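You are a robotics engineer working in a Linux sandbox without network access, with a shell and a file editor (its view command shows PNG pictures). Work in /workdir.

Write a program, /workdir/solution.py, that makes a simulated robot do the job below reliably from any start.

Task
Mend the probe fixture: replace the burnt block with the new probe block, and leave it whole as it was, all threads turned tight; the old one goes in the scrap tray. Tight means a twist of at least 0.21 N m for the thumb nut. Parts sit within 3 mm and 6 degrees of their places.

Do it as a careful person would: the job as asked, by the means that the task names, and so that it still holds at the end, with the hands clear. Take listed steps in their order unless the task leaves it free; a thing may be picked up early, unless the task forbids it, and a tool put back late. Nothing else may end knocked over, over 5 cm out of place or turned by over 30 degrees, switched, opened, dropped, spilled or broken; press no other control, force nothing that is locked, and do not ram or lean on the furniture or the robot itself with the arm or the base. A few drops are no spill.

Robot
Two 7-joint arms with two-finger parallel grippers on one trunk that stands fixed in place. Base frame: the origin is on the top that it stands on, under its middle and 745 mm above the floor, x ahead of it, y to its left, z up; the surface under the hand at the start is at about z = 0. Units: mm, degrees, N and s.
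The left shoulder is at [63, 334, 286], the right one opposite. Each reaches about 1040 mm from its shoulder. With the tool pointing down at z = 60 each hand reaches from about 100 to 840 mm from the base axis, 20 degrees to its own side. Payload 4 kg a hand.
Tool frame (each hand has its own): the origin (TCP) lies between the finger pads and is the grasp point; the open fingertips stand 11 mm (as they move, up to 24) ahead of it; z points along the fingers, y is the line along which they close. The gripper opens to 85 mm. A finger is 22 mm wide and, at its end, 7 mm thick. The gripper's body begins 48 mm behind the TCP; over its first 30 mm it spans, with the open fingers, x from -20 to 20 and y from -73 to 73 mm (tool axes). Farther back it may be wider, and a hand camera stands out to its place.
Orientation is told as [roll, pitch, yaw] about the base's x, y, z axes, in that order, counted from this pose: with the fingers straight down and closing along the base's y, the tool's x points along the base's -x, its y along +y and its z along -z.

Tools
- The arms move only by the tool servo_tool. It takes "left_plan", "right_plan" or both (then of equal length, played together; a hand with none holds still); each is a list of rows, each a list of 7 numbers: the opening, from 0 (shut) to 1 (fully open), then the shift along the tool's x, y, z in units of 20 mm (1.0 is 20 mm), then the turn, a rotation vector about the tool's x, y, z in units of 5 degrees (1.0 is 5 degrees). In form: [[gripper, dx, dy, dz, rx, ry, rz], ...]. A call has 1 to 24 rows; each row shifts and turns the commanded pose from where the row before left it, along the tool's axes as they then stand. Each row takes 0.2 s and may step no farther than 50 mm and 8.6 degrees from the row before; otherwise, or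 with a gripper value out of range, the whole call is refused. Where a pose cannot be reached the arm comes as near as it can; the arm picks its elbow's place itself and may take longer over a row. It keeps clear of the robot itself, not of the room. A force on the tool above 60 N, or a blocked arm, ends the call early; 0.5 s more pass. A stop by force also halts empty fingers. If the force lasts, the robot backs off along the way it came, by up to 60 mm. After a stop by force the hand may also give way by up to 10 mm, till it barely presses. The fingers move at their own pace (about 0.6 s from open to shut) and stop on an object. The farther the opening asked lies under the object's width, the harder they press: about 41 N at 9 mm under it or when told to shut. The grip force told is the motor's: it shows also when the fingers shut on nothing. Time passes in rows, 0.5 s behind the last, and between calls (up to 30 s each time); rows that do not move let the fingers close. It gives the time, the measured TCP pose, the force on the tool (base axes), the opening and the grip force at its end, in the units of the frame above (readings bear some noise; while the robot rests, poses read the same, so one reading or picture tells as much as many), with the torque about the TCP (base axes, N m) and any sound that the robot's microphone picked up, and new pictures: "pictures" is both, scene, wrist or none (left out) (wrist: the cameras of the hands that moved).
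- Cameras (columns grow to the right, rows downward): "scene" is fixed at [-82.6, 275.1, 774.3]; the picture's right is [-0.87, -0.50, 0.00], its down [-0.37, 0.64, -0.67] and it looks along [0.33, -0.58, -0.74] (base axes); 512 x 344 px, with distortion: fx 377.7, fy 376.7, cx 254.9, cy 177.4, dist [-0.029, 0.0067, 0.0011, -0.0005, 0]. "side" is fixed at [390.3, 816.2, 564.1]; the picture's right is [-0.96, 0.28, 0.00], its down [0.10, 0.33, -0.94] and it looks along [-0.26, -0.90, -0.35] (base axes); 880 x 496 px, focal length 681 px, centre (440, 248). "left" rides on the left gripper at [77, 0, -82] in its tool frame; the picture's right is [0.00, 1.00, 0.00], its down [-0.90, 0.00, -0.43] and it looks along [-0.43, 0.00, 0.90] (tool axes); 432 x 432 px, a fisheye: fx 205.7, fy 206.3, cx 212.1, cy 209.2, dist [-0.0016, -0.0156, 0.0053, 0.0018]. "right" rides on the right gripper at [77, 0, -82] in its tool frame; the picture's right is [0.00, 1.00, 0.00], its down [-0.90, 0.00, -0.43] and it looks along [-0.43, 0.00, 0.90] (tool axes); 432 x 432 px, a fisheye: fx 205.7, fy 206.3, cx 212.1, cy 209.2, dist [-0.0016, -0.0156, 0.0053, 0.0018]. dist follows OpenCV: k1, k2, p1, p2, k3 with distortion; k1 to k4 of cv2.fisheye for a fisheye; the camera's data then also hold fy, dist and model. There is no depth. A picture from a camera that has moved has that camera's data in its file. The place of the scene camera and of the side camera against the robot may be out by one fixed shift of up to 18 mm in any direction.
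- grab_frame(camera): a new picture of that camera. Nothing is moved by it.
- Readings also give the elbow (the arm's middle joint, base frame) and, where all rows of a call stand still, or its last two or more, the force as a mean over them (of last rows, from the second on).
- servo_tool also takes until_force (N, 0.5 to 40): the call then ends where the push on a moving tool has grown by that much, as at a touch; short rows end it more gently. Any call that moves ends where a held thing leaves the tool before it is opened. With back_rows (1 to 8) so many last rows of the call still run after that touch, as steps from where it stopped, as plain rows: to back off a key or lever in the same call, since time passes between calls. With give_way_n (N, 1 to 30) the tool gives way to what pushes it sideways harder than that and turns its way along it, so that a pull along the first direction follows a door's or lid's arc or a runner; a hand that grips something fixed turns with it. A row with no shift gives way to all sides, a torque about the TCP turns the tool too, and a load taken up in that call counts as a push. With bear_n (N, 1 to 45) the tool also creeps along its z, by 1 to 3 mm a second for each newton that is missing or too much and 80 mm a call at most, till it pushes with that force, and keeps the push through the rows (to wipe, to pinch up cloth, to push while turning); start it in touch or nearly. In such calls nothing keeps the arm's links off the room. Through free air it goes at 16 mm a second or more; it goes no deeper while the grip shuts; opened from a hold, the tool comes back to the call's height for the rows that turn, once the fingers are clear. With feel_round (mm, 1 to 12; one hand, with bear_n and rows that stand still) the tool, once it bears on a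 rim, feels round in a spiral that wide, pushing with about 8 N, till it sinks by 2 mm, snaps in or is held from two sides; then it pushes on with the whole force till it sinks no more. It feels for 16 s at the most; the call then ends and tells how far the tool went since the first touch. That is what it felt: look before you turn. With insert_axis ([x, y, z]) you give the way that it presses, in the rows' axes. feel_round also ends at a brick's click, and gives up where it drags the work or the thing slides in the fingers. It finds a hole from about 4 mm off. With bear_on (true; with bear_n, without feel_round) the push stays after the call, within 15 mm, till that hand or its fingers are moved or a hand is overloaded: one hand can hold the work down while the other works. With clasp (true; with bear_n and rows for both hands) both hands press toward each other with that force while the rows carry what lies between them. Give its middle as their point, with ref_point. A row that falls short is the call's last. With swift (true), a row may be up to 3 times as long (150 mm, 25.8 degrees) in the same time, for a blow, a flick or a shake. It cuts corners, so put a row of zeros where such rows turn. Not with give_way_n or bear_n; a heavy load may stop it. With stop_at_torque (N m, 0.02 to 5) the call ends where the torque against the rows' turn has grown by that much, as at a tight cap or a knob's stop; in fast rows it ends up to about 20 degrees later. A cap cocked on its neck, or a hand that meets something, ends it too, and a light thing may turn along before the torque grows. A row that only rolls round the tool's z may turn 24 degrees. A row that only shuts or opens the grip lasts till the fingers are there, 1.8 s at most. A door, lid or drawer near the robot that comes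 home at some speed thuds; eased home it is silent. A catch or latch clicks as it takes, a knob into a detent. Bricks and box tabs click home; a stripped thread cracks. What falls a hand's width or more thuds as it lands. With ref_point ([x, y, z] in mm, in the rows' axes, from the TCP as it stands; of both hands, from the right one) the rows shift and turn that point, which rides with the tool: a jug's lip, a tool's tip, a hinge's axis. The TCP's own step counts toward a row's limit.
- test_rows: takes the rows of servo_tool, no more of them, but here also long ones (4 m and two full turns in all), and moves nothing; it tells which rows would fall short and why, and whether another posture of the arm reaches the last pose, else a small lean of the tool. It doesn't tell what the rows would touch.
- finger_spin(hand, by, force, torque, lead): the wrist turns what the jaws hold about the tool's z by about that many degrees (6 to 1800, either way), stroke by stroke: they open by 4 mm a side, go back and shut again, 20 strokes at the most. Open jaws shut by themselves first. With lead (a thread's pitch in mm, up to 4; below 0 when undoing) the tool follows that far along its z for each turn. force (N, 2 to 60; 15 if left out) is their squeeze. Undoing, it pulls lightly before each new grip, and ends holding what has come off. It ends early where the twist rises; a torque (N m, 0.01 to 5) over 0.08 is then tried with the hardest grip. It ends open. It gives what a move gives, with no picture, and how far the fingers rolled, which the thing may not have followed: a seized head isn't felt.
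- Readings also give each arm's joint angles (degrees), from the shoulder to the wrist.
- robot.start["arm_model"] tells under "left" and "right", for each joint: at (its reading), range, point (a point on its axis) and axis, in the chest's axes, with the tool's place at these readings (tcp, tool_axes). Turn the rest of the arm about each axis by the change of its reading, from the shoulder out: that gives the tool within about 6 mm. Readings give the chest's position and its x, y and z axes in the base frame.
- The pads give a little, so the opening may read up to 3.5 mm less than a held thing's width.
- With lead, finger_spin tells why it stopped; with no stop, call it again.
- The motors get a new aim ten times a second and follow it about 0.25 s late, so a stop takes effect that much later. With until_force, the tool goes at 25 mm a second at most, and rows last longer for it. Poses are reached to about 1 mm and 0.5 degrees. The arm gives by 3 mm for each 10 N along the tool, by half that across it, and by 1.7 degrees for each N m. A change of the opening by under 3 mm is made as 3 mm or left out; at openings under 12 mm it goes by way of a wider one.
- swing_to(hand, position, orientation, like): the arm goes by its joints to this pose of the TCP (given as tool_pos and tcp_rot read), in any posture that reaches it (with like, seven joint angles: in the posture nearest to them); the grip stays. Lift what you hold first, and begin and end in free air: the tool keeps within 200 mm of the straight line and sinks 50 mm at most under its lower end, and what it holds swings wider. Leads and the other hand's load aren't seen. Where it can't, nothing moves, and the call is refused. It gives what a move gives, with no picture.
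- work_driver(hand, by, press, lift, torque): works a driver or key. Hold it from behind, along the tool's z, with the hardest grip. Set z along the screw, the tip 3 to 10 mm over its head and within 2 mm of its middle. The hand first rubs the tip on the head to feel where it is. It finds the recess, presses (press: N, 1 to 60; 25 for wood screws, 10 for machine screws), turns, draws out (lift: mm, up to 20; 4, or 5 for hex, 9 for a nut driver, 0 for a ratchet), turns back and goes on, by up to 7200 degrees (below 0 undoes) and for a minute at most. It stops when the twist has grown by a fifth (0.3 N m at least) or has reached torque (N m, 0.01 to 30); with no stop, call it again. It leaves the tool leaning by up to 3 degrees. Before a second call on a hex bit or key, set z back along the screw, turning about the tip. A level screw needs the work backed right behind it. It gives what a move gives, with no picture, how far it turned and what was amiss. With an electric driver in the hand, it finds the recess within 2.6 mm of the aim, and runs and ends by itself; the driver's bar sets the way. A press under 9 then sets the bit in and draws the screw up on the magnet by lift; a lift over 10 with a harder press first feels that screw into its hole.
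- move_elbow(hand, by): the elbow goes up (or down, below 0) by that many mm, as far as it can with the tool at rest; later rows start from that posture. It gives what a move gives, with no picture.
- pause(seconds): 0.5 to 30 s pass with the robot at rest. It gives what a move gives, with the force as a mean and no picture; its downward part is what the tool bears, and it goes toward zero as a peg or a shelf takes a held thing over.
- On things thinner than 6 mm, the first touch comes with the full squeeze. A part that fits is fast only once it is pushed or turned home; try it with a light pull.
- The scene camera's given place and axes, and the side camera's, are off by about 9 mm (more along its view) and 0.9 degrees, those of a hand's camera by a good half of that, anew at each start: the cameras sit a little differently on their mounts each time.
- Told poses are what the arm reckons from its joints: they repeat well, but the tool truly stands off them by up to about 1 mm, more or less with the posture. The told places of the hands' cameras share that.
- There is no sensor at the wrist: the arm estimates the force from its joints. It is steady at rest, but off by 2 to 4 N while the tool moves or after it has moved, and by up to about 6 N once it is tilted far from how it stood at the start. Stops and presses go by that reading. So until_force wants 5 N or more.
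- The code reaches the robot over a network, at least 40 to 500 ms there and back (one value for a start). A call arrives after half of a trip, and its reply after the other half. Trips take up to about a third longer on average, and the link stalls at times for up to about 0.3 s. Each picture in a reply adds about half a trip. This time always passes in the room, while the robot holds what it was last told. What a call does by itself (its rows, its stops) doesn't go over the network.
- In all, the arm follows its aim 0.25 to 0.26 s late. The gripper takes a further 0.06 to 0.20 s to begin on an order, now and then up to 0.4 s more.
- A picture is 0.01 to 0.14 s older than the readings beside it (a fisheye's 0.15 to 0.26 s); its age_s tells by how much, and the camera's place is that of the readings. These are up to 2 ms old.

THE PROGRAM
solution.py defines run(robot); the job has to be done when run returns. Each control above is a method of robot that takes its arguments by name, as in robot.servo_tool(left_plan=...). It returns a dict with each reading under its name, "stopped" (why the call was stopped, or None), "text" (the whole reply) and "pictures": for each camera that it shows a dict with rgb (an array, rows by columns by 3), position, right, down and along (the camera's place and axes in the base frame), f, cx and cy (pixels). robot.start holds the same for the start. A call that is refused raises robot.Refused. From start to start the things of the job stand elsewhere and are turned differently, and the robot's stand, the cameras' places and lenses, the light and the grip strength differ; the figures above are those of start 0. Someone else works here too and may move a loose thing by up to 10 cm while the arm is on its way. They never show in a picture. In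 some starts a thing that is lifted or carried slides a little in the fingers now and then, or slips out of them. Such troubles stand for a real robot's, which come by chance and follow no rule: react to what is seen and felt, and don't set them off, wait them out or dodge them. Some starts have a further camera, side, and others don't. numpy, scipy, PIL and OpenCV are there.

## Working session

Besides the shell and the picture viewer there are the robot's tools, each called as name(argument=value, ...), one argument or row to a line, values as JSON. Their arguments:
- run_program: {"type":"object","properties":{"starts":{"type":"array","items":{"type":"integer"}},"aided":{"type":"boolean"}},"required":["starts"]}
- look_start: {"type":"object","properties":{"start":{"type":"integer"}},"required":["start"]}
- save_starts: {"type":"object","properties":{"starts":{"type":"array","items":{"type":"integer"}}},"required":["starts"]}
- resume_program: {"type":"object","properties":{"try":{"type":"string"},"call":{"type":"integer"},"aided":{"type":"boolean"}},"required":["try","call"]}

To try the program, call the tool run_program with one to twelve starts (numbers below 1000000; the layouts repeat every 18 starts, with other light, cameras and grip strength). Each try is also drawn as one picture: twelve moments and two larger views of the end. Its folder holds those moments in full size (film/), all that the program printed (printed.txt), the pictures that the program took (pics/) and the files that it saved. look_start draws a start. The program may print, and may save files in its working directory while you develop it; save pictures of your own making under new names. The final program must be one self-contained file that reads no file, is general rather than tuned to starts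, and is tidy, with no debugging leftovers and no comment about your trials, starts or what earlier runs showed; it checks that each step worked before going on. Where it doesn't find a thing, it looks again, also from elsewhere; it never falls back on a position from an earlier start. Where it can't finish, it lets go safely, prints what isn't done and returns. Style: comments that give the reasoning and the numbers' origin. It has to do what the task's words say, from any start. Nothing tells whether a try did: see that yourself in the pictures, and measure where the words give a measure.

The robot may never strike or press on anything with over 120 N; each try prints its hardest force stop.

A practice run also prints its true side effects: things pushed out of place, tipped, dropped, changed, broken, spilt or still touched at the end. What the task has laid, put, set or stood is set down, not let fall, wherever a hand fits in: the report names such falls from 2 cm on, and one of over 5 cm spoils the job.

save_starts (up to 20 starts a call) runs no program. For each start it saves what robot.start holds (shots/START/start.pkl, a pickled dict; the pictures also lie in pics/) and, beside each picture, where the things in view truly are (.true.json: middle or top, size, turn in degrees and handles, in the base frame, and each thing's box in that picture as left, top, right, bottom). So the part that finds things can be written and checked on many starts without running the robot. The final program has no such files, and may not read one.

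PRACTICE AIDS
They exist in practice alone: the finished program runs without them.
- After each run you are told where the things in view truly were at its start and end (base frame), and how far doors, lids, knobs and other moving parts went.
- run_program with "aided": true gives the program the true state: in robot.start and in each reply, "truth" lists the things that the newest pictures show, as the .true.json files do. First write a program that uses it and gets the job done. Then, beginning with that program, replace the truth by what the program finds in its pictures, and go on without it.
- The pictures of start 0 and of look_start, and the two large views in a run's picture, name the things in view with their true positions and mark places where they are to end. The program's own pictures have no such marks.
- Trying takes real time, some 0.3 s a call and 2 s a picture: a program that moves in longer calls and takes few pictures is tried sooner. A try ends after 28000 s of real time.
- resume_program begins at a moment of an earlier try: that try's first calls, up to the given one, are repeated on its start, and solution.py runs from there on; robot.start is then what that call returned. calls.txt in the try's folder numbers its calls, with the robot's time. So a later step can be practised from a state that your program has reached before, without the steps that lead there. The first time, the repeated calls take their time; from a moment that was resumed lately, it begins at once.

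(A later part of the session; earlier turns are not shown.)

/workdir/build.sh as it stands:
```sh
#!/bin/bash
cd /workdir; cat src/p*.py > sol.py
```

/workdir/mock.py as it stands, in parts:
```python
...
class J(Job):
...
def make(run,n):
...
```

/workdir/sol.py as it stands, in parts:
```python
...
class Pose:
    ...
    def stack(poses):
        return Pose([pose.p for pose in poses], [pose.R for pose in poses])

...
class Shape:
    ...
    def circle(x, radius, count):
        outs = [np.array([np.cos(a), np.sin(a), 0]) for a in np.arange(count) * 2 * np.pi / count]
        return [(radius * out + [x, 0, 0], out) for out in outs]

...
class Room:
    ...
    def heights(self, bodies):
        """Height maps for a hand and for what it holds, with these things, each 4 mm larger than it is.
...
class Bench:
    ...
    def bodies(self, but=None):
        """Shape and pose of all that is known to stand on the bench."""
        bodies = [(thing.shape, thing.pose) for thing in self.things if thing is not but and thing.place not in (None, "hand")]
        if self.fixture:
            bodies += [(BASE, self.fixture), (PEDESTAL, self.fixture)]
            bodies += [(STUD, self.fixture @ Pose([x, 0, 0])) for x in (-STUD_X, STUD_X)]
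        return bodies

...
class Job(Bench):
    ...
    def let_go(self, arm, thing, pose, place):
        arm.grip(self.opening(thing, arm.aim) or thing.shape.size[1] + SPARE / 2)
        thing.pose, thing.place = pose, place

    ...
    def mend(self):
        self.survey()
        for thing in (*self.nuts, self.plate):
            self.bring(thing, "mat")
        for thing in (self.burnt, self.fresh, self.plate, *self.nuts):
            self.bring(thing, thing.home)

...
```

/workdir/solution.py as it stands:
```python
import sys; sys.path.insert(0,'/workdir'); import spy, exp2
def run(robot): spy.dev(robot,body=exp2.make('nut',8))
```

```bash
cd /workdir && cat spy.py dev_solution.py exp2.py mock.py lg.sh ev.sh tf.sh ed.py; nproc
```

```text
import sys, os, time, pickle, builtins, traceback, random, numpy as np
class Spy:
    def __init__(s,robot):
        s.r=robot; s.start=robot.start; s.Refused=robot.Refused; s.f=open('log.txt','w'); s.n=0; s.t=0; s.truth={}; s.rp=open('replies.pkl','wb'); pickle.dump(dict(robot.start),s.rp)
        s.drop=0; s.job=None; s.dropped={}; s.rng=random.Random(os.getcwd()); s.only=''; s.most=2
    def log(s,*a): s.f.write(' '.join(map(str,a))+'\n'); s.f.flush()
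    def inject(s,name,kw,fr):
        """dev only: opens the fingers in mid-carry, to collect falls for testing the recovery"""
        th=s.job and s.job.held
        if not(s.drop and th and name=='servo_tool' and fr[-1]=='follow' and len(fr)==2 and fr[0] in('put_home','set_aside')) or s.only not in th.name: return None
        k=next(k for k in kw if k.endswith('plan')); rows=kw[k]; key=(id(th),fr[0])
        if len(rows)<4 or s.dropped.get(key,0)>=s.most or s.rng.random()>s.drop: return None
        s.dropped[key]=s.dropped.get(key,0)+1
        # a row near the fixture is the more telling
        a=s.job.active; p=a.aim; w=[]
        for r in rows:
            p=p.nudged(np.multiply(r[1:],[20,20,20,5,5,5])); w.append(1+4*(np.linalg.norm((p.p-s.job.fixture.p)[:2])<130))
        i=s.rng.choices(range(len(rows)),w)[0]; i=max(i-1,0); o=(th.shape.size[1]+6)/85
        new=rows[:i]+[[o]+r[1:] for r in rows[i:i+2]]
        s.r.servo_tool(**{k:new}); r=dict(s.r.servo_tool(**{k:[[o,0,0,0,0,0,0]]}))
        r[k[:-5]+'_grip_width']=th.shape.size[1]-12; r['stopped']='INJECTED drop %d'%sum(s.dropped.values()); return r
    def __getattr__(s,name):
        def call(**kw):
            s.n+=1; fr=[f.name for f in traceback.extract_stack()[:-1] if f.filename.endswith('sol.py') and not f.name.startswith('<') and f.name not in('__call__','run','mend','bring','play')]
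            try: r=s.inject(name,kw,fr) or getattr(s.r,name)(**kw)
            except s.Refused as e: s.log(s.n,name,'REFUSED',e); raise
            pickle.dump((name,r),s.rp); s.rp.flush()
            h='left' if 'left_plan' in kw or 'left' in (kw.get('camera'),kw.get('hand')) else 'right'
            o={k:v for k,v in kw.items() if not k.endswith('plan') and k not in('camera','hand','position','orientation','like')}
            if name=='test_rows':
                if 'every row' not in r['text']: s.log(s.n,'/'.join(fr),'TEST',r['text'][:260].replace('\n',' '))
            else:
                s.t=r.get('time',s.t)
                tr=''
                if 'truth' in r:
                    for t in r['truth']:
                        if 'centre' in t and name=='grab_frame' and t['name'][:5] in('thumb','guide','probe','burnt','scrap'):
                            tr+=f" {t['name'].split()[0]}{t['centre']}{t['yaw']:.0f}/{t['tilt']}".replace(', ',',').replace('.0,',',').replace('.0]',']')
                snd=[f'{k}={v}' for k,v in r.items() if 'sound' in k or 'heard' in k]
                s.log(s.n,s.t,'/'.join(fr),h[0],len(kw.get(h+'_plan',[])),o or '',r.get(h+'_tool_pos'),r.get(h+'_tcp_rot'),'F',r.get(h+'_wrist_force'),'Tz',r.get(h+'_ft_torque',[0,0,0])[2],'w',r.get(h+'_grip_width'),'STOP '+r['stopped'] if r['stopped'] else '',*snd,tr)
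            return r
        return call
def dev(robot,quiet=True,body=None,drop=0,only='',most=2):
    sys.path.insert(0,'/workdir'); import shutil; shutil.copy('/workdir/sol.py','sol_used.py'); import sol
    spy=Spy(robot); spy.drop,spy.only,spy.most=drop,only,most; t0=time.time(); notes=[]
    def pr(*a):
        m=' '.join(map(str,a)); spy.log('##',m)
        if (not quiet or m.startswith(('Trouble','Not','The fixture','Giving')) or 'moved' in m) and 'INJECTED' not in m: notes.append(f'[{spy.n}] '+m.replace('Trouble with the ','')[:110])
    sol.print=pr; sol.debug=lambda *a: spy.log('#.',*a)
    init=sol.Job.__init__
    def i2(self,r): init(self,r); spy.job=self
    sol.Job.__init__=i2
    try: (body or sol.run)(spy)
    except Exception: spy.log(traceback.format_exc()); notes.append(traceback.format_exc()[-500:])
    j=spy.job; pickle.dump({a.name:a.mount for a in j.arms},open('mount.pkl','wb'))
    builtins.print('\n'.join(notes[:3]+notes[3:][-3:] if quiet else notes)); builtins.print('sim',spy.t,'real',round(time.time()-t0),'injected',sum(spy.dropped.values()))
import sys; sys.path.insert(0,'/workdir')
import spy
def run(robot): spy.dev(robot)
# dev: takes parts off, then drops one again and again on its way between fixture and mat, and lets the program recover
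import sys,random,os; sys.path.insert(0,'/workdir')
import numpy as np
def make(which,rounds):
  def body(spy):
    import sol
    from sol import Trouble,UP,flat
    j=sol.Job(spy); j.survey(); rng=random.Random(os.getcwd()); res=[]
    try:
        order={'nut':j.nuts[:1],'plate':[*j.nuts,j.plate],'burnt':[*j.nuts,j.plate],'fresh':[*j.nuts,j.plate]}[which]
        for t in order: j.bring(t,'mat')
        if which=='fresh': j.bring(j.burnt,'tray')
        th={'nut':j.nuts[0],'plate':j.plate,'burnt':j.burnt,'fresh':j.fresh}[which]
        for k in range(rounds):
            th.stops=[]
            for _ in range(12):
                if th.place=='hand': 
                    if th.shape is not sol.NUT_OVER and (th.direct or which=='burnt'): break
                    j.set_aside(j.active,th)
                elif th.place is None: j.search(th)
                else:
                    try: j.pick(th,th.home)
                    except Trouble as e: sol.print('Trouble',e); j.back_off(th)
            else: raise Trouble('loop')
            arm=j.active; home=th.home; th.home='fixture'
            i,keys=j.carry(arm,th,th.grip,j.targets(th)); th.home=home
            if keys is None: j.set_aside(arm,th); continue
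            poses=sol.between(arm.aim,keys,45,7.8); n=max(len(poses)-rng.choice([0,0,1,2,3,5,8]),1); rows=arm.rows(poses[:n]); out=rng.random()<.5
            o=(th.shape.size[1]+6)/85
            if out:   # on the way out: from over its seat back along the way
                arm.follow(keys); back=poses[::-1][1:len(poses)-n+3] or poses[-1:]; rows=arm.rows(back)
            rows=rows[:-2]+[[o]+r[1:] for r in rows[-2:]]
            arm.play(rows); arm.opening=o*85; arm.play(arm.still(3))
            spy.log('#. DROP',k,np.round(arm.pose.p)); th.pose,th.place=arm.pose@th.grip.inverse(),None
            t0=spy.t; j.back_off(th); j.bring(th,'mat'); res.append(round(spy.t-t0))
    except Trouble as e: res.append(str(e)[:80])
    print(res); j.finish()
  return body
# kinematic mock without pictures: planning only. State comes from a replay of an old run.
import sys,time,pickle,replay,numpy as np,sol
from sol import *
from devlib import R2rpy,rpy2R
class Mock:
    class Refused(Exception): pass
    def __init__(s,rd): s.start=dict(rd); s.rd=dict(rd); s.job=None; s.path=0
    def test_rows(s,**k): return dict(text='every row is in reach',stopped=None)
    def swing_to(s,hand,position,orientation,like): s.rd[hand+'_tool_pos']=position; s.rd[hand+'_tcp_rot']=orientation; return {**s.rd,'stopped':None}
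    def servo_tool(s,**k):
        h='left' if 'left_plan' in k else 'right'; p=Pose(s.rd[h+'_tool_pos'],rpy2R(s.rd[h+'_tcp_rot']))
        for r in k[h+'_plan']: p=p.nudged(np.multiply(r[1:],[20,20,20,5,5,5]))
        s.rd[h+'_tool_pos']=p.p.tolist(); s.rd[h+'_tcp_rot']=R2rpy(p.R).tolist(); s.rd[h+'_grip_width']=85*r[0]; return {**s.rd,'stopped':None}
class J(Job):
    def look(s,arm): return None
    def calibrate(s,arm): arm.calibrated=True
    def remeasure_fixture(s,v): pass
    def review(s,v): pass
    def remeasure(s,t,v): return True
    def measure_grip(s,a,t): pass
    def holds(s,a,t): return True
    def unscrew(s,a,n): print('   range',s.stroke_range(a,n))
    def screw_on(s,a,n): print('   range',s.stroke_range(a,n)); n.pose=s.seat(n); n.place='fixture'
    def lower_onto(s,a,t,target): a.follow([target@t.grip]); return 0
    def let_go(s,a,t,pose,place): Job.let_go(s,a,t,pose,place); print('  ',t.name,a.name,place,np.round(t.pose.p[:2]),round(t.pose.yaw),'lean',round(180-a.pose.tilt),'t',round(time.time()-T0))
    def survey(s): pass
def make(run,n):
    m,o=replay.replay(run,n); j=J(Mock(o.link.readings))
    cv=lambda p:p and Pose(p.p,p.R)
    j.fixture=cv(o.fixture); j.room.seen,j.room.pale=o.room.seen,o.room.pale
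    for a,b in zip(j.things,o.things): a.pose,a.place=cv(b.pose),b.place
    for t in (*j.nuts,j.plate,j.burnt): t.pose,t.place=j.seat(t),'fixture'
    v=View(o.link.robot.start['pictures']['left'],j.arms[0]); v.clear[:]=False; j.room.take_in(v,j.bodies()); j.room.take_in=lambda *a:None
    for a,b in zip(j.arms,o.arms): a.parked=b.parked
    j.active=j.arms[o.active.name=='right']; j.active.calibrated=True
    return j
if __name__=='__main__':
    sol.fit_pose=sol.measure=lambda v,sh,p,*a:(p,1)
    for run,n in zip(sys.argv[1::2],sys.argv[2::2]):
        j=make(run,int(n)); T0=time.time(); print(run); sol.print=lambda *a: print(*a) if 'Trouble' in a[0] else None
        try: j.mend()
        except Trouble as t: print('FAIL',t)
#!/bin/bash
# lg.sh run_start from to [width]
awk -v a=$2 -v b=$3 '{ if ($1+0>0) n=$1+0; if (n>=a && n<=b) print }' /workdir/runs/$1/log.txt | sed 's/, /,/g; s/stopped in row//; s/(left hand)//; s/(right hand)//; s/; the commanded pose[a-zA-Z ,'"'"']*//; s/the force on the tool changed by as much as was asked/force/; s/hand would fall short//' | cut -c1-${4:-200}
#!/bin/bash
# ev.sh run from to : notes and pictures with the truth of one thing (regex), tests counted
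awk -v a=$2 -v b=$3 '{ if ($1+0>0) n=$1+0; if (n>=a && n<=b) print }' /workdir/runs/$1/log.txt | python3 -c "
import sys,re
k=sys.argv[1]; t=0; last=''
for l in sys.stdin:
    if ' TEST ' in l: t+=1; continue
    if l.startswith('#'): print(l.strip()[:120]); continue
    w=l.split()
    if len(w)<4: continue
    m=re.search(r'\[([-\d., ]+)\] \[([-\d., ]+)\] F',l)
    if m: last='@%.0f,%.0f,%.0f'%eval(m[1])+'/%.0f'%eval(m[2])[2]+' w'+re.search(r' w ([\d.]+)',l)[1]
    if 'STOP' in l and 'as much as' not in l and 'torque' not in l: print(w[0],w[2],last,l[l.index('STOP'):].strip()[:110])
    if 'None None' in l: print(w[0],w[2].replace('/look',''),w[3],last,*re.findall(r'(?:%s)\[\S+'%k,l),f'({t} tests failed)' if t else ''); t=0
" "${4:-zzz}"
#!/bin/bash
# tally of test failures
./lg.sh $1 $2 $3 400 | grep TEST | sed -E 's/^[0-9]+ //; s/row [0-9,]+ \(row [0-9]+://; s/short by [0-9.]+ mm and [0-9.]+ degrees//; s/; it does with.*//; s/ of the arm reaches the last pose//; s/\/route\/test TEST//' | sort | uniq -c | sort -rn | head -${4:-6} | cut -c1-170
import sys
def rep(f,a,b,n=1):
    p='/workdir/src/'+f; s=open(p).read()
    assert s.count(a)>=1,('missing',f,a[:70])
    assert n==0 or s.count(a)==n,('count',s.count(a),f,a[:70])
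    open(p,'w').write(s.replace(a,b))
def cut(f,a,b,new):
    """replace from start of a up to (not including) b"""
    p='/workdir/src/'+f; s=open(p).read(); i=s.index(a); j=s.index(b,i+1) if b else len(s)
    open(p,'w').write(s[:i]+new+s[j:])
2
```

```bash
cd /workdir && ./build.sh && cat replay.py && ls runs | tail -30 && timeout 500 python mock.py 019_start1 25 019_start9 25 2>&1 | tail -50
```

```text
import pickle,importlib.util,sys
class Stop(BaseException): pass
class Fake:
    class Refused(Exception): pass
    def __init__(s,run,upto):
        f=open(f'/workdir/runs/{run}/replies.pkl','rb'); s.start=pickle.load(f); s.R=[]; s.n=0; s.upto=upto; s.free=False
        try:
            while True: s.R.append(pickle.load(f))
        except EOFError: pass
    def __getattr__(s,name):
        def call(**kw):
            if s.free and name=='test_rows': return dict(text='every row is in reach',stopped=None)
            if s.n>=s.upto or s.n>=len(s.R) or s.R[s.n][0]!=name: raise Stop(s.n,name)
            s.n+=1; return s.R[s.n-1][1]
        return call
def replay(run,upto,used=True,quiet=True):
    """runs the program on the logged replies; gives (module, job) as they stood before call upto+1"""
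    sp=importlib.util.spec_from_file_location('m',f'/workdir/runs/{run}/sol_used.py' if used else '/workdir/sol.py'); m=importlib.util.module_from_spec(sp); sp.loader.exec_module(m)
    if quiet: m.print=lambda *a:None
    r=Fake(run,upto); j=m.Job(r)
    try: j.mend()
    except Stop as e:
        if e.args[0]<upto: print('diverged',e.args)
    except m.Trouble as t: print('trouble',t)
    r.free=True; m.print=print
    return m,j
016_start2
016_start3
016_start5
016_start7
016_start8
016_start9
017_start2
018_start0
019_start1
019_start3
019_start5
019_start7
019_start8
019_start9
020_start1
020_start4
020_start8
020_start9
021_start1
021_start4
021_start8
021_start9
022_start10
022_start4
022_start8
022_start9
023_start10
023_start4
023_start8
023_start9
019_start1
   range (np.float64(-30.0), np.float64(120.0))
   thumb nut left mat [ 160. -104.] -60 lean 0 t 2
   range (np.float64(-76.73048044180211), np.float64(103.26951955819789))
   thumb nut left mat [256.  24.] -60 lean 0 t 3
   guide plate left mat [  64. -152.] 75 lean 0 t 5
   burnt block left mat [368.  72.] 120 lean 0 t 8
   burnt block right tray [ 151. -554.] -68 lean 10 t 10
   probe block left fixture [ 186. -266.] 90 lean 0 t 11
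   guide plate left fixture [ 186. -266.] 90 lean 0 t 12
   thumb nut left stud [ 186. -328.] -60 lean 0 t 13
   range (np.float64(-30.0), np.float64(120.0))
   thumb nut left stud [ 187. -204.] -90 lean 0 t 15
   range (np.float64(-76.73048044180217), np.float64(103.26951955819783))
019_start9
   range (np.float64(-81.11655702466155), np.float64(98.88344297533845))
   thumb nut left mat [ 112. -168.] -90 lean 0 t 1
   range (np.float64(-77.38728787616799), np.float64(102.61271212383201))
   thumb nut left mat [  32. -168.] -120 lean 0 t 3
   guide plate left mat [336. 440.] -75 lean 0 t 5
   burnt block left tray [ 215. -309.] 77 lean 0 t 6
   probe block right fixture [129. -15.] 90 lean 0 t 8
   guide plate left fixture [129. -15.] 90 lean 0 t 9
   thumb nut left stud [129. -77.] -90 lean 0 t 9
   range (np.float64(-81.11655702466157), np.float64(98.88344297533843))
   thumb nut left stud [129.  47.] -60 lean 0 t 10
   range (np.float64(-107.38728787616799), np.float64(72.61271212383201))
```

```bash
cd /workdir && cat tv.py | head -40; cat > drawmap.py <<'E'
import numpy as np,cv2,sol
from sol import *
def draw(j,marks=()):
    r=j.room; h=r.heights(j.bodies())[1]
    im=np.zeros(h.shape+(3,),np.uint8); im[:]=(60,140,60); im[~r.bare]=(40,90,40)
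    g=np.clip(h,0,280)/280; im[h>0]=np.stack([120+g*135]*3,-1)[h>0]; im[h>1000]=(30,30,60)
    im=cv2.resize(im,None,fx=2,fy=2,interpolation=cv2.INTER_NEAREST)
    px=lambda p:tuple(int(v) for v in ((p[1]+1000)/2,(p[0]+160)/2))
    for sh,pose,c in marks:
        cv2.polylines(im,[cv2.convexHull(np.array([px(p) for p in pose(sh.hull)]))],True,c,1)
    for a in j.arms: cv2.circle(im,px(a.shoulder),4,(0,0,255),-1)
    return im[::-1,::-1][60:440,100:960]
E
cat > t1.py <<'E'
import mock,sol,drawmap,cv2,numpy as np,sys,time
sol.fit_pose=sol.measure=lambda v,sh,p,*a:(p,1)
ims=[]
for run in sys.argv[1:]:
    j=mock.make(run,25); mock.T0=time.time(); sol.print=lambda *a:None; marks=[]
    lg=mock.J.let_go
    def l2(s,a,t,pose,place): sol.Job.let_go(s,a,t,pose,place); marks.append((t.shape,pose,(0,255,255) if t.shape.disc else (255,0,255)))
    mock.J.let_go=l2; mock.J.unscrew=lambda *a:None
    im0=[(j.fresh.shape,j.fresh.pose,(255,255,0))]
    j.mend(); ims.append(drawmap.draw(j,marks+im0))
cv2.imwrite('/tmp/a.png',np.vstack(ims))
E
python t1.py 019_start1 019_start9 019_start8 | grep -v range
```

```text
import sys,glob,pickle,time; sys.path.insert(0,'/workdir')
from sol import *
from devlib import rpy2R
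from PIL import Image
class FA:
    def __init__(s,n): s.name=n; s.mount=np.zeros(6)
def load12(s):
    arms={h:FA(h) for h in('left','right')}; V=[]; T={}
    st=pickle.load(open(f'shots/{s}/start.pkl','rb'))
    for i in range(9):
        c,last=pickle.load(open(f'runs/012_start{s}/p{i:03d}.pkl','rb'))
        for t in last['truth']:
            if 'centre' in t: T[t['name']]=t
        h=min(arms,key=lambda h:norm(np.array(last[h+'_tool_pos'])-c['position'])); a=arms[h]
        a.pose=Pose(last[h+'_tool_pos'],rpy2R(last[h+'_tcp_rot'])); a.width=last[h+'_grip_width']
        V.append(View(c,a))
    return V,T,arms
def tp(t,z=0): return flat(*t['centre'][:2],z,t['yaw'])
def err(p,t): return np.round([*(p.p-t.p)[:2],wrap(p.yaw-t.yaw,180)],2).tolist()
def draw(v,items,sc=2,edges=True):
    im=np.clip(v.rgb*100,0,255).astype(np.uint8); im[~v.clear]//=2; im=cv2.resize(im,None,fx=sc,fy=sc,interpolation=cv2.INTER_CUBIC)
    for sh,p in items:
        for u in v.project(p(sh.points)): cv2.circle(im,tuple(((u+.5)*sc-.5).round().astype(int).tolist()),0,(255,0,255),-1)
        if edges:
            e=find_edges(v,sh,p,2,sh.contrasts[0])
            for u in e.pixels[e.found]: cv2.circle(im,tuple(((u+.5)*sc-.5).round().astype(int).tolist()),1,(255,0,0),-1)
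    return im
```

View /tmp/a.png

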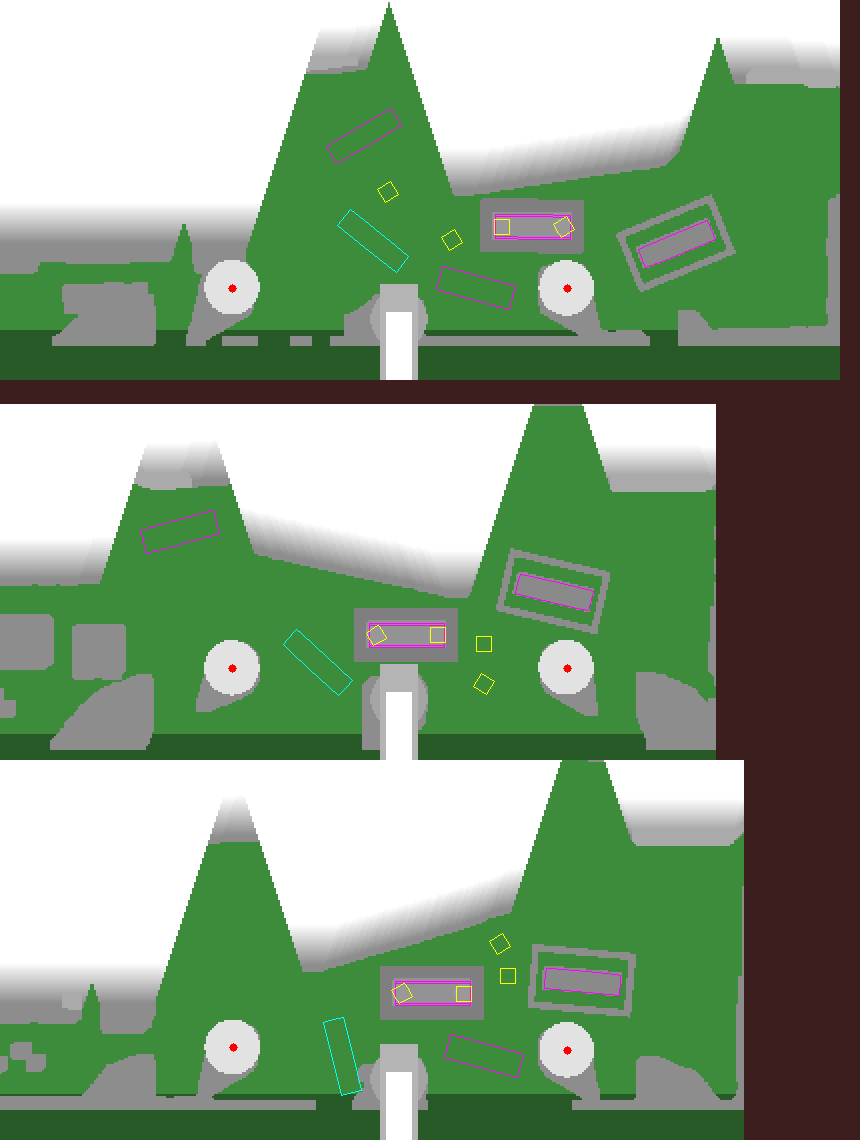

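```bash
cd /workdir && cp dev_solution.py solution.py
```

```text
(no output)
```

run_program(
  starts=[0,1,2,3,4,5,8,9],
  aided=true,
)

```text
start 0: the program ran to its end; ended at 768 s after 357 calls; force stops 0; side effects: none; picture: runs/024_start0/film.png
truly, at the start (base frame, mm): probe block middle [124.0, -62.0, 15.0], turned -50.0 degrees; guide plate middle [177.0, -265.0, 45.0], turned -90.0 degrees; thumb nut middle [177.0, -203.0, 58.0], turned -90.0 degrees; thumb nut middle [177.0, -327.0, 58.0], turned -90.0 degrees; burnt block middle [177.0, -265.0, 39.0], turned -90.0 degrees; scrap tray top [133.0, -581.0, 4.0], turned -98.0 degrees; leaflet middle [453.0, -293.0, 133.0], turned -104.0 degrees; small probe carton middle [547.0, 155.0, 50.0], turned -86.0 degrees; small pin carton middle [537.0, -765.0, 50.0], turned -89.0 degrees; scrap tray middle [133.0, -581.0, 20.0], turned -98.0 degrees
truly, at the end (base frame, mm): probe block middle [177.0, -266.0, 39.0], turned -90.0 degrees; guide plate middle [178.0, -266.0, 45.0], turned -90.0 degrees; thumb nut middle [177.0, -203.0, 58.0], turned -36.0 degrees; thumb nut middle [177.0, -327.0, 58.0], turned -159.0 degrees; burnt block middle [134.0, -581.0, 19.0], turned -98.0 degrees; scrap tray top [133.0, -581.0, 4.0], turned -98.0 degrees; long red sleeve middle [165.0, 329.0, 20.0], turned -90.0 degrees; long red sleeve middle [165.0, 361.0, 20.0], turned -90.0 degrees; long red sleeve middle [129.0, 329.0, 20.0], turned -90.0 degrees; long red sleeve middle [129.0, 361.0, 20.0], turned -90.0 degrees; leaflet middle [385.0, 565.0, 133.0], turned -90.0 degrees; small probe carton middle [547.0, 155.0, 50.0], turned -86.0 degrees
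[288] thumb nut: the nut has not stayed on its stud.
[357] The fixture is mended.
sim 767.7 real 504 injected 0

start 1: the program ran to its end; ended at 1104 s after 588 calls; force stops 0; side effects: none; picture: runs/024_start1/film.png
truly, at the start (base frame, mm): probe block middle [152.0, 46.0, 15.0], turned 51.0 degrees; guide plate middle [177.0, -265.0, 45.0], turned -90.0 degrees; thumb nut middle [177.0, -203.0, 58.0], turned -90.0 degrees; thumb nut middle [177.0, -327.0, 58.0], turned -90.0 degrees; burnt block middle [177.0, -265.0, 39.0], turned -90.0 degrees; scrap tray top [129.0, -573.0, 4.0], turned -62.0 degrees; leaflet middle [371.0, -310.0, 133.0], turned -81.0 degrees; small probe carton middle [547.0, 155.0, 50.0], turned -86.0 degrees; small pin carton middle [537.0, -765.0, 50.0], turned -89.0 degrees
truly, at the end (base frame, mm): probe block middle [177.0, -265.0, 39.0], turned 90.0 degrees; guide plate middle [178.0, -266.0, 45.0], turned -90.0 degrees; thumb nut middle [177.0, -203.0, 58.0], turned -41.0 degrees; thumb nut middle [177.0, -327.0, 58.0], turned 168.0 degrees; burnt block middle [130.0, -573.0, 19.0], turned 118.0 degrees; scrap tray top [129.0, -573.0, 4.0], turned -62.0 degrees; long red sleeve middle [165.0, 361.0, 20.0], turned -90.0 degrees; long red sleeve middle [129.0, 361.0, 20.0], turned -90.0 degrees; leaflet middle [386.0, 575.0, 133.0], turned -89.0 degrees; small probe carton middle [547.0, 155.0, 50.0], turned -86.0 degrees
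[197] The scrap tray has been moved.
[273] thumb nut: stopped in row 5 (left hand): the held thing left the tool; the commanded pose is now the measured 
[299] thumb nut: stopped in row 7 (left hand): the held thing left the tool; the commanded pose is now the measured 
[447] thumb nut: the nut has not stayed on its stud.
[588] The fixture is mended.
sim 1104.4 real 730 injected 0

start 2: the program ran to its end; ended at 519 s after 301 calls; force stops 0; side effects: none; picture: runs/024_start2/film.png
truly, at the start (base frame, mm): probe block middle [154.0, 152.0, 15.0], turned -4.0 degrees; guide plate middle [177.0, -165.0, 45.0], turned -90.0 degrees; thumb nut middle [177.0, -103.0, 58.0], turned -90.0 degrees; thumb nut middle [177.0, -227.0, 58.0], turned -90.0 degrees; burnt block middle [177.0, -165.0, 39.0], turned -90.0 degrees; scrap tray top [226.0, -447.0, 4.0], turned -59.0 degrees; leaflet middle [470.0, -124.0, 133.0], turned -94.0 degrees; small pin carton middle [537.0, -665.0, 50.0], turned -89.0 degrees; scrap tray middle [226.0, -447.0, 20.0], turned -59.0 degrees; small probe carton middle [547.0, 255.0, 50.0], turned -86.0 degrees
truly, at the end (base frame, mm): probe block middle [177.0, -165.0, 39.0], turned -90.0 degrees; guide plate middle [177.0, -165.0, 45.0], turned -90.0 degrees; thumb nut middle [271.0, -24.0, 8.0], turned -111.0 degrees; thumb nut middle [294.0, -168.0, 8.0], turned 162.0 degrees; burnt block middle [226.0, -445.0, 19.0], turned -59.0 degrees; scrap tray top [226.0, -447.0, 4.0], turned -59.0 degrees; scrap tray middle [226.0, -447.0, 20.0], turned -59.0 degrees
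[143] probe block: stopped in row 8 (left hand): the held thing left the tool; the commanded pose is now the measure
[169] guide plate: stopped in row 8 (left hand): the held thing left the tool; the commanded pose is now the measure
[216] thumb nut: stopped in row 6 (left hand): the held thing left the tool; the commanded pose is now the measured 
[300] Giving up: the thumb nut could not be brought to the fixture.
[301] Not done: the thumb nut has not been put in its place.
[301] Not done: the thumb nut has not been tightened.
sim 519.4 real 340 injected 0

start 3: the program ran to its end; ended at 763 s after 405 calls; force stops 0; side effects: none; picture: runs/024_start3/film.png
truly, at the start (base frame, mm): probe block middle [94.0, -112.0, 15.0], turned 10.0 degrees; guide plate middle [177.0, -265.0, 45.0], turned -90.0 degrees; thumb nut middle [177.0, -203.0, 58.0], turned -90.0 degrees; thumb nut middle [177.0, -327.0, 58.0], turned -90.0 degrees; burnt block middle [177.0, -265.0, 39.0], turned -90.0 degrees; scrap tray top [117.0, -540.0, 4.0], turned -69.0 degrees; leaflet middle [404.0, -191.0, 133.0], turned -109.0 degrees; small probe carton middle [547.0, 155.0, 50.0], turned -86.0 degrees; small pin carton middle [537.0, -765.0, 50.0], turned -89.0 degrees
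truly, at the end (base frame, mm): probe block middle [177.0, -265.0, 39.0], turned 90.0 degrees; guide plate middle [178.0, -266.0, 45.0], turned -90.0 degrees; thumb nut middle [224.0, -40.0, 8.0], turned -112.0 degrees; thumb nut middle [113.0, -415.0, 8.0], turned 91.0 degrees; burnt block middle [119.0, -543.0, 19.0], turned 111.0 degrees; scrap tray top [117.0, -540.0, 4.0], turned -69.0 degrees; leaflet middle [386.0, 565.0, 133.0], turned -90.0 degrees; small probe carton middle [547.0, 155.0, 50.0], turned -86.0 degrees
[70] thumb nut: stopped in row 14 (left hand): the held thing left the tool; the commanded pose is now the measured
[248] The scrap tray has been moved.
[278] probe block: stopped in row 7 (left hand): the held thing left the tool; the commanded pose is now the measure
[402] Giving up: the thumb nut could not be brought to the fixture.
[405] Not done: the thumb nut has not been tightened.
[405] Not done: the thumb nut has not been tightened.
sim 763.0 real 478 injected 0

start 4: the program ran to its end; ended at 583 s after 251 calls; force stops 0; side effects: none; picture: runs/024_start4/film.png
truly, at the start (base frame, mm): probe block middle [250.0, 361.0, 15.0], turned -3.0 degrees; guide plate middle [177.0, 135.0, 45.0], turned -90.0 degrees; thumb nut middle [177.0, 197.0, 58.0], turned -90.0 degrees; thumb nut middle [177.0, 73.0, 58.0], turned -90.0 degrees; burnt block middle [177.0, 135.0, 39.0], turned -90.0 degrees; scrap tray top [118.0, -132.0, 4.0], turned -93.0 degrees; leaflet middle [467.0, 78.0, 133.0], turned -102.0 degrees; small probe carton middle [547.0, 555.0, 50.0], turned -86.0 degrees; scrap tray middle [118.0, -132.0, 20.0], turned -93.0 degrees
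truly, at the end (base frame, mm): probe block middle [177.0, 136.0, 39.0], turned 90.0 degrees; guide plate middle [177.0, 136.0, 45.0], turned -90.0 degrees; thumb nut middle [177.0, 197.0, 58.0], turned -162.0 degrees; thumb nut middle [177.0, 73.0, 58.0], turned -164.0 degrees; burnt block middle [119.0, -130.0, 19.0], turned -93.0 degrees; scrap tray top [118.0, -132.0, 4.0], turned -93.0 degrees; scrap tray middle [118.0, -132.0, 20.0], turned -93.0 degrees; small pin carton middle [537.0, -365.0, 50.0], turned -89.0 degrees
[148] The guide plate has been moved.
[251] The fixture is mended.
sim 583.1 real 383 injected 0

start 5: the program ran to its end; ended at 748 s after 343 calls; force stops 0; side effects: none; picture: runs/024_start5/film.png
truly, at the start (base frame, mm): probe block middle [161.0, -26.0, 15.0], turned -169.0 degrees; guide plate middle [177.0, -265.0, 45.0], turned -90.0 degrees; thumb nut middle [177.0, -203.0, 58.0], turned -90.0 degrees; thumb nut middle [177.0, -327.0, 58.0], turned -90.0 degrees; burnt block middle [177.0, -265.0, 39.0], turned -90.0 degrees; scrap tray top [162.0, -571.0, 4.0], turned -89.0 degrees; small probe carton middle [547.0, 155.0, 50.0], turned -86.0 degrees; leaflet middle [366.0, -341.0, 133.0], turned -85.0 degrees; small pin carton middle [537.0, -765.0, 50.0], turned -89.0 degrees; scrap tray middle [162.0, -571.0, 20.0], turned -89.0 degrees
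truly, at the end (base frame, mm): probe block middle [177.0, -266.0, 39.0], turned 90.0 degrees; guide plate middle [177.0, -266.0, 45.0], turned -90.0 degrees; thumb nut middle [177.0, -203.0, 58.0], turned -128.0 degrees; thumb nut middle [177.0, -327.0, 58.0], turned 165.0 degrees; burnt block middle [163.0, -571.0, 19.0], turned 91.0 degrees; scrap tray top [162.0, -571.0, 4.0], turned -89.0 degrees; long red sleeve middle [129.0, 329.0, 20.0], turned -90.0 degrees; leaflet middle [386.0, 565.0, 133.0], turned -90.0 degrees; small probe carton middle [547.0, 155.0, 50.0], turned -86.0 degrees
[282] thumb nut: stopped in row 15 (left hand): the held thing left the tool; the commanded pose is now the measured
[343] The fixture is mended.
sim 748.3 real 478 injected 0

start 8: the program ran to its end; ended at 600 s after 272 calls; force stops 0; side effects: none; picture: runs/024_start8/film.png
truly, at the start (base frame, mm): probe block middle [46.0, 114.0, 15.0], turned -166.0 degrees; guide plate middle [177.0, -65.0, 45.0], turned -90.0 degrees; thumb nut middle [177.0, -3.0, 58.0], turned -90.0 degrees; thumb nut middle [177.0, -127.0, 58.0], turned -90.0 degrees; burnt block middle [177.0, -65.0, 39.0], turned -90.0 degrees; scrap tray top [197.0, -371.0, 4.0], turned -95.0 degrees; small pin carton middle [537.0, -565.0, 50.0], turned -89.0 degrees; leaflet middle [372.0, 10.0, 133.0], turned -73.0 degrees; scrap tray middle [197.0, -371.0, 20.0], turned -95.0 degrees
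truly, at the end (base frame, mm): probe block middle [177.0, -64.0, 39.0], turned -89.0 degrees; guide plate middle [178.0, -66.0, 45.0], turned -90.0 degrees; thumb nut middle [177.0, -3.0, 58.0], turned 147.0 degrees; thumb nut middle [177.0, -127.0, 58.0], turned -159.0 degrees; burnt block middle [198.0, -373.0, 19.0], turned -95.0 degrees; scrap tray top [197.0, -371.0, 4.0], turned -95.0 degrees; small probe carton middle [547.0, 355.0, 50.0], turned -86.0 degrees; leaflet middle [372.0, 10.0, 133.0], turned -73.0 degrees
[272] The fixture is mended.
sim 600.3 real 378 injected 0

start 9: the program ran to its end; ended at 701 s after 284 calls; force stops 0; side effects: none; picture: runs/024_start9/film.png
truly, at the start (base frame, mm): probe block middle [73.0, 166.0, 15.0], turned 47.0 degrees; guide plate middle [127.0, -15.0, 45.0], turned -90.0 degrees; thumb nut middle [127.0, 47.0, 58.0], turned -90.0 degrees; thumb nut middle [127.0, -77.0, 58.0], turned -90.0 degrees; burnt block middle [127.0, -15.0, 39.0], turned -90.0 degrees; scrap tray top [212.0, -315.0, 4.0], turned -103.0 degrees; small pin carton middle [487.0, -515.0, 50.0], turned -89.0 degrees; leaflet middle [346.0, 55.0, 133.0], turned -103.0 degrees; scrap tray middle [212.0, -315.0, 20.0], turned -103.0 degrees
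truly, at the end (base frame, mm): probe block middle [126.0, -15.0, 39.0], turned 90.0 degrees; guide plate middle [127.0, -16.0, 45.0], turned -90.0 degrees; thumb nut middle [127.0, 47.0, 58.0], turned -78.0 degrees; thumb nut middle [127.0, -77.0, 58.0], turned 172.0 degrees; burnt block middle [212.0, -316.0, 19.0], turned -103.0 degrees; scrap tray top [212.0, -315.0, 4.0], turned -103.0 degrees; leaflet middle [346.0, 55.0, 133.0], turned -103.0 degrees; small probe carton middle [497.0, 405.0, 50.0], turned -86.0 degrees
[284] The fixture is mended.
sim 700.5 real 429 injected 0
```

```bash
cd /workdir && ./ev.sh 024_start2 205 301 thumb | cut -c1-170 | head -90
```

```text
205 put_home l  thumb[271,-24,8]-111/0 thumb[288,-151,8]-135/0 
#. check guide plate [-0.9  1.3  1.1] [1.9 0.8] 0.74
## The guide plate is on the fixture.
209 pick l @285,-152,53/120 w52.1 thumb[271,-24,8]-111/0 thumb[288,-151,8]-135/0 
#. remeasure thumb nut 0.93 [3.2 1. ]
#. flipped 0.29
212 pick l @289,-151,28/120 w52.1 thumb[271,-24,8]-111/0 thumb[288,-151,8]-135/0 
#. between 1.0 [0.5 0.3]
216 put_home/follow @230,-227,87/125 w17.9 STOP stopped in row 6 (left hand): the held thing left the tool; the commanded pose is now the measured one
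## Trouble with the thumb nut: stopped in row 6 (left hand): the held thing left the tool; the commanded pose is now the
221 search/watch l @231,-227,215/120 w41.2 thumb[271,-24,8]-111/0 thumb[289,-179,8]-2/180 
224 search/watch l @284,-109,155/120 w41.2 thumb[271,-24,8]-111/0 thumb[289,-179,8]-2/180 
227 search/watch l @284,-250,155/30 w41.2 thumb[271,-24,8]-111/0 thumb[289,-179,8]-2/180 
231 search/watch l @214,-109,155/-150 w41.2 thumb[271,-24,8]-111/0 thumb[289,-179,8]-2/180 
#. locate [ 186.9 -188.2   50.2] 62 -0.23 0.03
#. fitted [(0.32, 40, 22), (0.29, 45, 72), (0.32, 47, 21), (0.24, 49, 57)]
234 search/watch l @289,-112,154/-180 w41.2 thumb[271,-24,8]-111/0 thumb[289,-179,8]-2/180 
237 search/watch l @219,-112,154/60 w41.2 thumb[271,-24,8]-111/0 thumb[289,-179,8]-2/180 
240 search/watch l @289,-112,155/0 w41.2 thumb[271,-24,8]-111/0 thumb[289,-179,8]-2/180 
#. locate [ 289.2 -179.3    2.8] 10 1.06 0.0
#. fitted [(0.5, -5, 1), (0.48, -6, 3), (1.0, 0, 1), (1.0, 0, 1)]
243 pick/stand_up l @290,-168,69/90 w41.2 thumb[271,-24,8]-111/0 thumb[289,-179,8]-2/180 
#. remeasure thumb nut 1.0 [1.2 0. ]
#. flipped 0.29
256 search/watch l @289,-181,215/90 w40.9 thumb[271,-24,8]-111/0 thumb[294,-188,15]180/90 
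259 search/watch l @225,-189,155/90 w40.9 thumb[271,-24,8]-111/0 thumb[294,-188,15]180/90 
262 search/watch l @295,-119,155/-180 w40.9 thumb[271,-24,8]-111/0 thumb[294,-188,15]180/90 
266 search/watch l @295,-119,155/0 w40.9 thumb[271,-24,8]-111/0 thumb[294,-188,15]180/90 
#. locate [ 294.  -196.4   15. ] 88 0.73 0.0
#. fitted [(0.05, 2, 33), (0.36, 18, 91), (0.17, 6, 34), (0.43, 12, 89)]
275 search/watch l @295,-191,215/90 w0.0 thumb[271,-24,8]-111/0 thumb[294,-168,8]162/0 
278 search/watch l @277,-95,155/90 w0.0 thumb[271,-24,8]-111/0 thumb[294,-168,8]162/0 
281 search/watch l @208,-25,155/-180 w0.0 thumb[271,-24,8]-111/0 thumb[294,-168,8]162/0 
285 search/watch l @208,-165,155/0 w0.0 thumb[271,-24,8]-111/0 thumb[294,-168,8]162/0 
#. locate [263.7 -24.6  28.4] 105 -0.0 0.0
#. fitted [(0.98, -1, 12), (0.07, 19, 63), (0.36, 8, 12), (0.36, 25, 64)]
288 search/watch l @68,-151,155/30 w0.0 thumb[271,-24,8]-111/0 thumb[294,-168,8]162/0 
291 search/watch l @68,-151,155/150 w0.0 thumb[271,-24,8]-111/0 thumb[294,-168,8]162/0 
294 search/watch l @-2,-222,156/-150 w0.0 thumb[271,-24,8]-111/0 thumb[294,-168,8]162/0 
#. locate [  49.1 -294.    52.9] 60 0.77 0.0
#. fitted [(0.0, 45, 0), (0.0, 50, 60), (0.0, 50, 0), (0.0, 53, 60)]
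## Trouble with the thumb nut: no hand can get at the thumb nut.
## Trouble with the thumb nut: no hand can get at the thumb nut.
## Trouble with the thumb nut: no hand can get at the thumb nut.
## Giving up: the thumb nut could not be brought to the fixture.
## Not done: the thumb nut has not been put in its place.
## Not done: the thumb nut has not been tightened.
```

```bash
cd /workdir && ./lg.sh 024_start0 276 290 230 | grep -v TEST
```

```text
276 601.0 pick/grip l 2  [288.0,-201.4,28.2] [0.0,0.1,120.1] F [-0.8,0.4,0.5] Tz 0.07 w 29.2  
277 602.0 pick/lift/follow l 2  [287.8,-201.4,40.4] [0.0,0.1,120.1] F [-0.1,-0.5,-0.8] Tz -0.01 w 29.2  
279 604.6 put_home/follow l 9  [175.5,-201.6,105.5] [-0.1,0.0,120.0] F [1.2,-0.3,-1.0] Tz -0.11 w 29.2  
280 604.6 put_home/measure_grip/look l 0  None None F None Tz 0 w None   probe[177,-266,39]-90/0 guide[178,-266,45]-90/0 thumb[176,-201,85]-106/0 thumb[177,-327,58]-159/0 burnt[134,-581,19]-98/0 scrap[133,-581,20]-98/0
#. grip thumb nut [-3.1  0.2 -3.1] [ 0.  -1.9 -0. ] 1.0 1
#. depth -0.1
#. fixture 0.75 [1.7 0.3]
281 605.8 put_home/lower_onto/follow l 2  [178.9,-206.3,108.1] [-0.1,-1.8,119.5] F [0.6,0.4,-0.9] Tz -0.1 w 29.2  
282 607.9 put_home/lower_onto/feel_to l 7 {'until_force': 9.0} [179.7,-205.8,91.3] [-0.1,-1.8,119.5] F [1.5,-1.0,2.5] Tz -0.02 w 29.2 STOP  7 : force
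#. short 2.5
283 609.3 put_home/let_go/grip l 2  [178.9,-206.2,91.1] [-0.1,-1.8,119.5] F [1.4,-1.2,1.9] Tz 0.0 w 52.4  
284 610.2 put_home/screw_on/follow l 2  [177.1,-203.3,86.4] [-0.1,-0.3,120.0] F [-0.2,-1.0,1.2] Tz -0.05 w 52.4  
287 612.2 put_home/screw_on l 4  [178.0,-202.9,85.6] [0.0,0.0,-167.6] F [0.0,0.0,0.2] Tz 0.0 w 52.4  
288 613.6 put_home/screw_on/grip l 2  [177.6,-203.2,85.7] [0.0,0.0,-167.7] F [-0.3,-0.1,0.6] Tz 0.0 w 23.2  
## Trouble with the thumb nut: the nut has not stayed on its stud.
289 615.1 back_off/grip l 2  [177.6,-203.2,85.7] [0.0,0.0,-167.7] F [0.2,-0.3,0.5] Tz 0.0 w 41.2  
290 616.2 back_off/rise/follow l 2  [177.1,-202.8,125.2] [0.1,0.0,-167.7] F [-0.3,-2.5,0.2] Tz 0.01 w 41.2  
```

```bash
cd /workdir && cat data.py | head -50; cat crop.py; cat show.py; ls runs/024_start2 runs/024_start2/pics | head -30
```

```text
from tv import *
import replay
NAMES={'probe block':BLOCK,'burnt block':BLOCK,'guide plate':PLATE,'thumb nut':NUT,'scrap tray':TRAY}
def views(run):
    """(call, View, truth) for every picture of a run"""
    F=replay.Fake(run,0); rd=dict(F.start); M=pickle.load(open(f'runs/{run}/mount.pkl','rb'))
    for n,(name,r) in enumerate(F.R,1):
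        rd.update(r)
        if name=='grab_frame':
            h=next(iter(r['pictures'])); a=FA(h); a.pose=Pose(rd[h+'_tool_pos'],rpy2R(rd[h+'_tcp_rot'])); a.width=rd[h+'_grip_width']; a.mount=M[h]
            yield n,View(r['pictures'][h],a),[t for t in r.get('truth',[]) if t['name'] in NAMES and 'centre' in t]
def tpose(t): return flat(*t['centre'][:2],t['centre'][2]-NAMES[t['name']].reach/2,t['yaw'])
from data import *
def crops(spec,name='thumb',out='/tmp/a.png',half=45,sc=2,per=8,fn=None):
    ims=[]
    for run,ns,near in spec:
        for k,v,T in views(run):
            if k in ns:
                c=min([t['centre'] for t in T if t['name'].startswith(name)] or [near],key=lambda c:norm(np.array(c)-near)); u=v.project(np.array(c,float)).astype(int)
                im=np.clip((v.rgb/2.2)**.8*255,0,255).astype(np.uint8)
                if fn: im=np.vstack([cv2.getRectSubPix(i,(2*half,2*half),(float(u[0]),float(u[1]))) for i in (im,fn(v))])
                else: im=cv2.getRectSubPix(im,(2*half,2*half),(float(u[0]),float(u[1])))
                im=cv2.resize(im,None,fx=sc,fy=sc,interpolation=cv2.INTER_CUBIC); cv2.putText(im,f'{run[-2:]} {k}',(3,12),0,.4,(255,255,0)); ims.append(im)
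    while len(ims)%per: ims.append(ims[0]*0)
    Image.fromarray(np.vstack([np.hstack(ims[i:i+per]) for i in range(0,len(ims),per)])).save(out)
from data import *
def show(items,out='/tmp/a.png',sc=1.25):
    ims=[]
    for run,n,name in items:
        for k,v,T in views(run):
            if k==n:
                t=min([t for t in T if t['name'].startswith(name)],key=lambda t:norm(np.array(t['centre'])-v.tool.p)); sh=NAMES[t['name']]; P=tpose(t)
                if sh is TRAY: P=flat(*t['centre'][:2],0,t['yaw'])
                p,a=measure(v,sh,P); im=draw(v,[(sh,p)],sc); cv2.putText(im,f'{run} {n} {a:.2f}',(5,15),0,.5,(255,255,0)); ims.append(im)
    while len(ims)%3: ims.append(ims[0]*0)
    Image.fromarray(np.vstack([np.hstack(ims[i:i+3]) for i in range(0,len(ims),3)])).save(out)
if __name__=='__main__':
    a=sys.argv[1:]; show([(a[i],int(a[i+1]),a[i+2]) for i in range(0,len(a),3)])
runs/024_start2:
calls.txt
film
film.png
log.txt
mount.pkl
pics
printed.txt
replies.pkl
sol_used.py
solution.py

runs/024_start2/pics:
000_left.json
000_left.png
000_right.json
000_right.png
000_scene.json
000_scene.png
000_side.json
000_side.png
004_left.json
004_left.png
008_right.json
008_right.png
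015_left.json
015_left.png
019_left.json
019_left.png
022_left.json
```

```bash
cd /workdir && ./ev.sh 024_start3 60 110 thumb | cut -c1-150 | head -50;  ./ev.sh 024_start3 335 405 thumb | cut -c1-150 | head -60
```

```text
70 set_aside/follow @220,-90,53/-174 w16.0 STOP stopped in row 14 (left hand): the held thing left the tool; the commanded pose is now the measured on
## Trouble with the thumb nut: stopped in row 14 (left hand): the held thing left the tool; the commanded pose is now th
75 search/watch l @219,-90,215/150 w41.2 thumb[177,-203,58]-90/0 thumb[213,-123,8]-148/0 
78 search/watch l @145,-195,154/150 w41.2 thumb[177,-203,58]-90/0 thumb[213,-123,8]-148/0 
81 search/watch l @145,-54,155/60 w41.2 thumb[177,-203,58]-90/0 thumb[213,-123,8]-148/0 
85 search/watch l @285,-124,155/-120 w41.2 thumb[177,-203,58]-90/0 thumb[213,-123,8]-148/0 
#. locate [ 213.  -124.1    5.7] 15 1.04 0.0
#. fitted [(1.0, -2, 2), (1.0, -2, 2), (0.6, 3, 0), (0.6, 3, 0)]
## The thumb nut is on the mat.
89 pick l @176,-203,103/90 w52.0 thumb[177,-203,58]-90/0 thumb[213,-123,8]-148/0 
#. depth 0.6
#. fixture 0.81 [0.7 0.2]
337 search/watch l @170,40,155/60 w59.2 thumb[224,-40,8]-112/0 thumb[213,-123,8]-148/0 
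341 search/watch l @309,-30,155/-120 w59.2 thumb[224,-40,8]-112/0 thumb[213,-123,8]-148/0 
#. locate guide plate [ 2.388e+02  4.030e+01 -2.000e-01] -17 0 0.96
#. fitted [238.5  40.5  -0.9] -17 0.3 1.0
345 pick l @236,41,50/163 w70.4 thumb[224,-40,8]-112/0 thumb[213,-123,8]-148/0 
#. depth 0.0
#. remeasure guide plate 1.0 [0.4 0.1]
348 pick l @236,42,25/163 w70.4 thumb[224,-40,8]-112/0 thumb[213,-123,8]-148/0 
#. depth -0.2
#. between 1.0 [0.2 0. ]
353 put_home/measure_grip l @178,-264,102/90 w48.0 thumb[224,-40,8]-112/0 thumb[213,-123,8]-148/0 
#. grip guide plate [-0.1 -0.3  0.5] [-0.9 -0.   0.3] 1.0 1
#. fixture 1.0 [0.1 0. ]
#. short 9.9
#. felt 1.1
360 put_home l @177,-264,90/90 w70.0 thumb[224,-40,8]-112/0 thumb[213,-123,8]-148/0 
#. check guide plate [-0.2 -0.3 -0.1] [0.4 0.3] 0.76
## The guide plate is on the fixture.
364 pick l @213,-125,53/96 w52.0 thumb[224,-40,8]-112/0 thumb[213,-123,8]-148/0 
#. remeasure thumb nut 1.0 [0.3 0. ]
#. flipped 0.21
367 pick l @213,-125,28/97 w52.0 thumb[224,-40,8]-112/0 thumb[213,-123,8]-148/0 
#. between 1.0 [0.  0.1]
372 put_home/measure_grip l @177,-328,104/150 w29.6 thumb[224,-40,8]-112/0 thumb[176,-327,84]-99/1 
#. grip thumb nut [-3.   0.5 -3.5] [ 0.  -0.3  0. ] 1.0 1
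#. fixture 0.81 [0.9 0.1]
#. short 2.0
## Trouble with the thumb nut: the nut has not stayed on its stud.
386 search/watch l @176,-258,215/150 w41.6 thumb[224,-40,8]-112/0 thumb[113,-415,8]91/0 (1 tests failed)
389 search/watch l @182,-271,155/120 w41.6 thumb[224,-40,8]-112/0 thumb[113,-415,8]91/0 
392 search/watch l @183,-201,110/-0 w41.6 thumb[224,-40,8]-112/0 thumb[113,-415,8]91/0 
396 search/watch l @182,-271,156/180 w41.6 thumb[224,-40,8]-112/0 thumb[113,-415,8]91/0 
#. locate [ 113.2 -416.8   13. ] 65 0.69 0.0
#. fitted [(0.86, -2, 1), (0.62, 4, 59), (0.43, 3, 4), (0.17, 6, 54)]
## Trouble with the thumb nut: no hand can get at the thumb nut.
## Trouble with the thumb nut: no hand can get at the thumb nut.
## Trouble with the thumb nut: no hand can get at the thumb nut.
## Giving up: the thumb nut could not be brought to the fixture.
## Not done: the thumb nut has not been tightened.
## Not done: the thumb nut has not been tightened.
```

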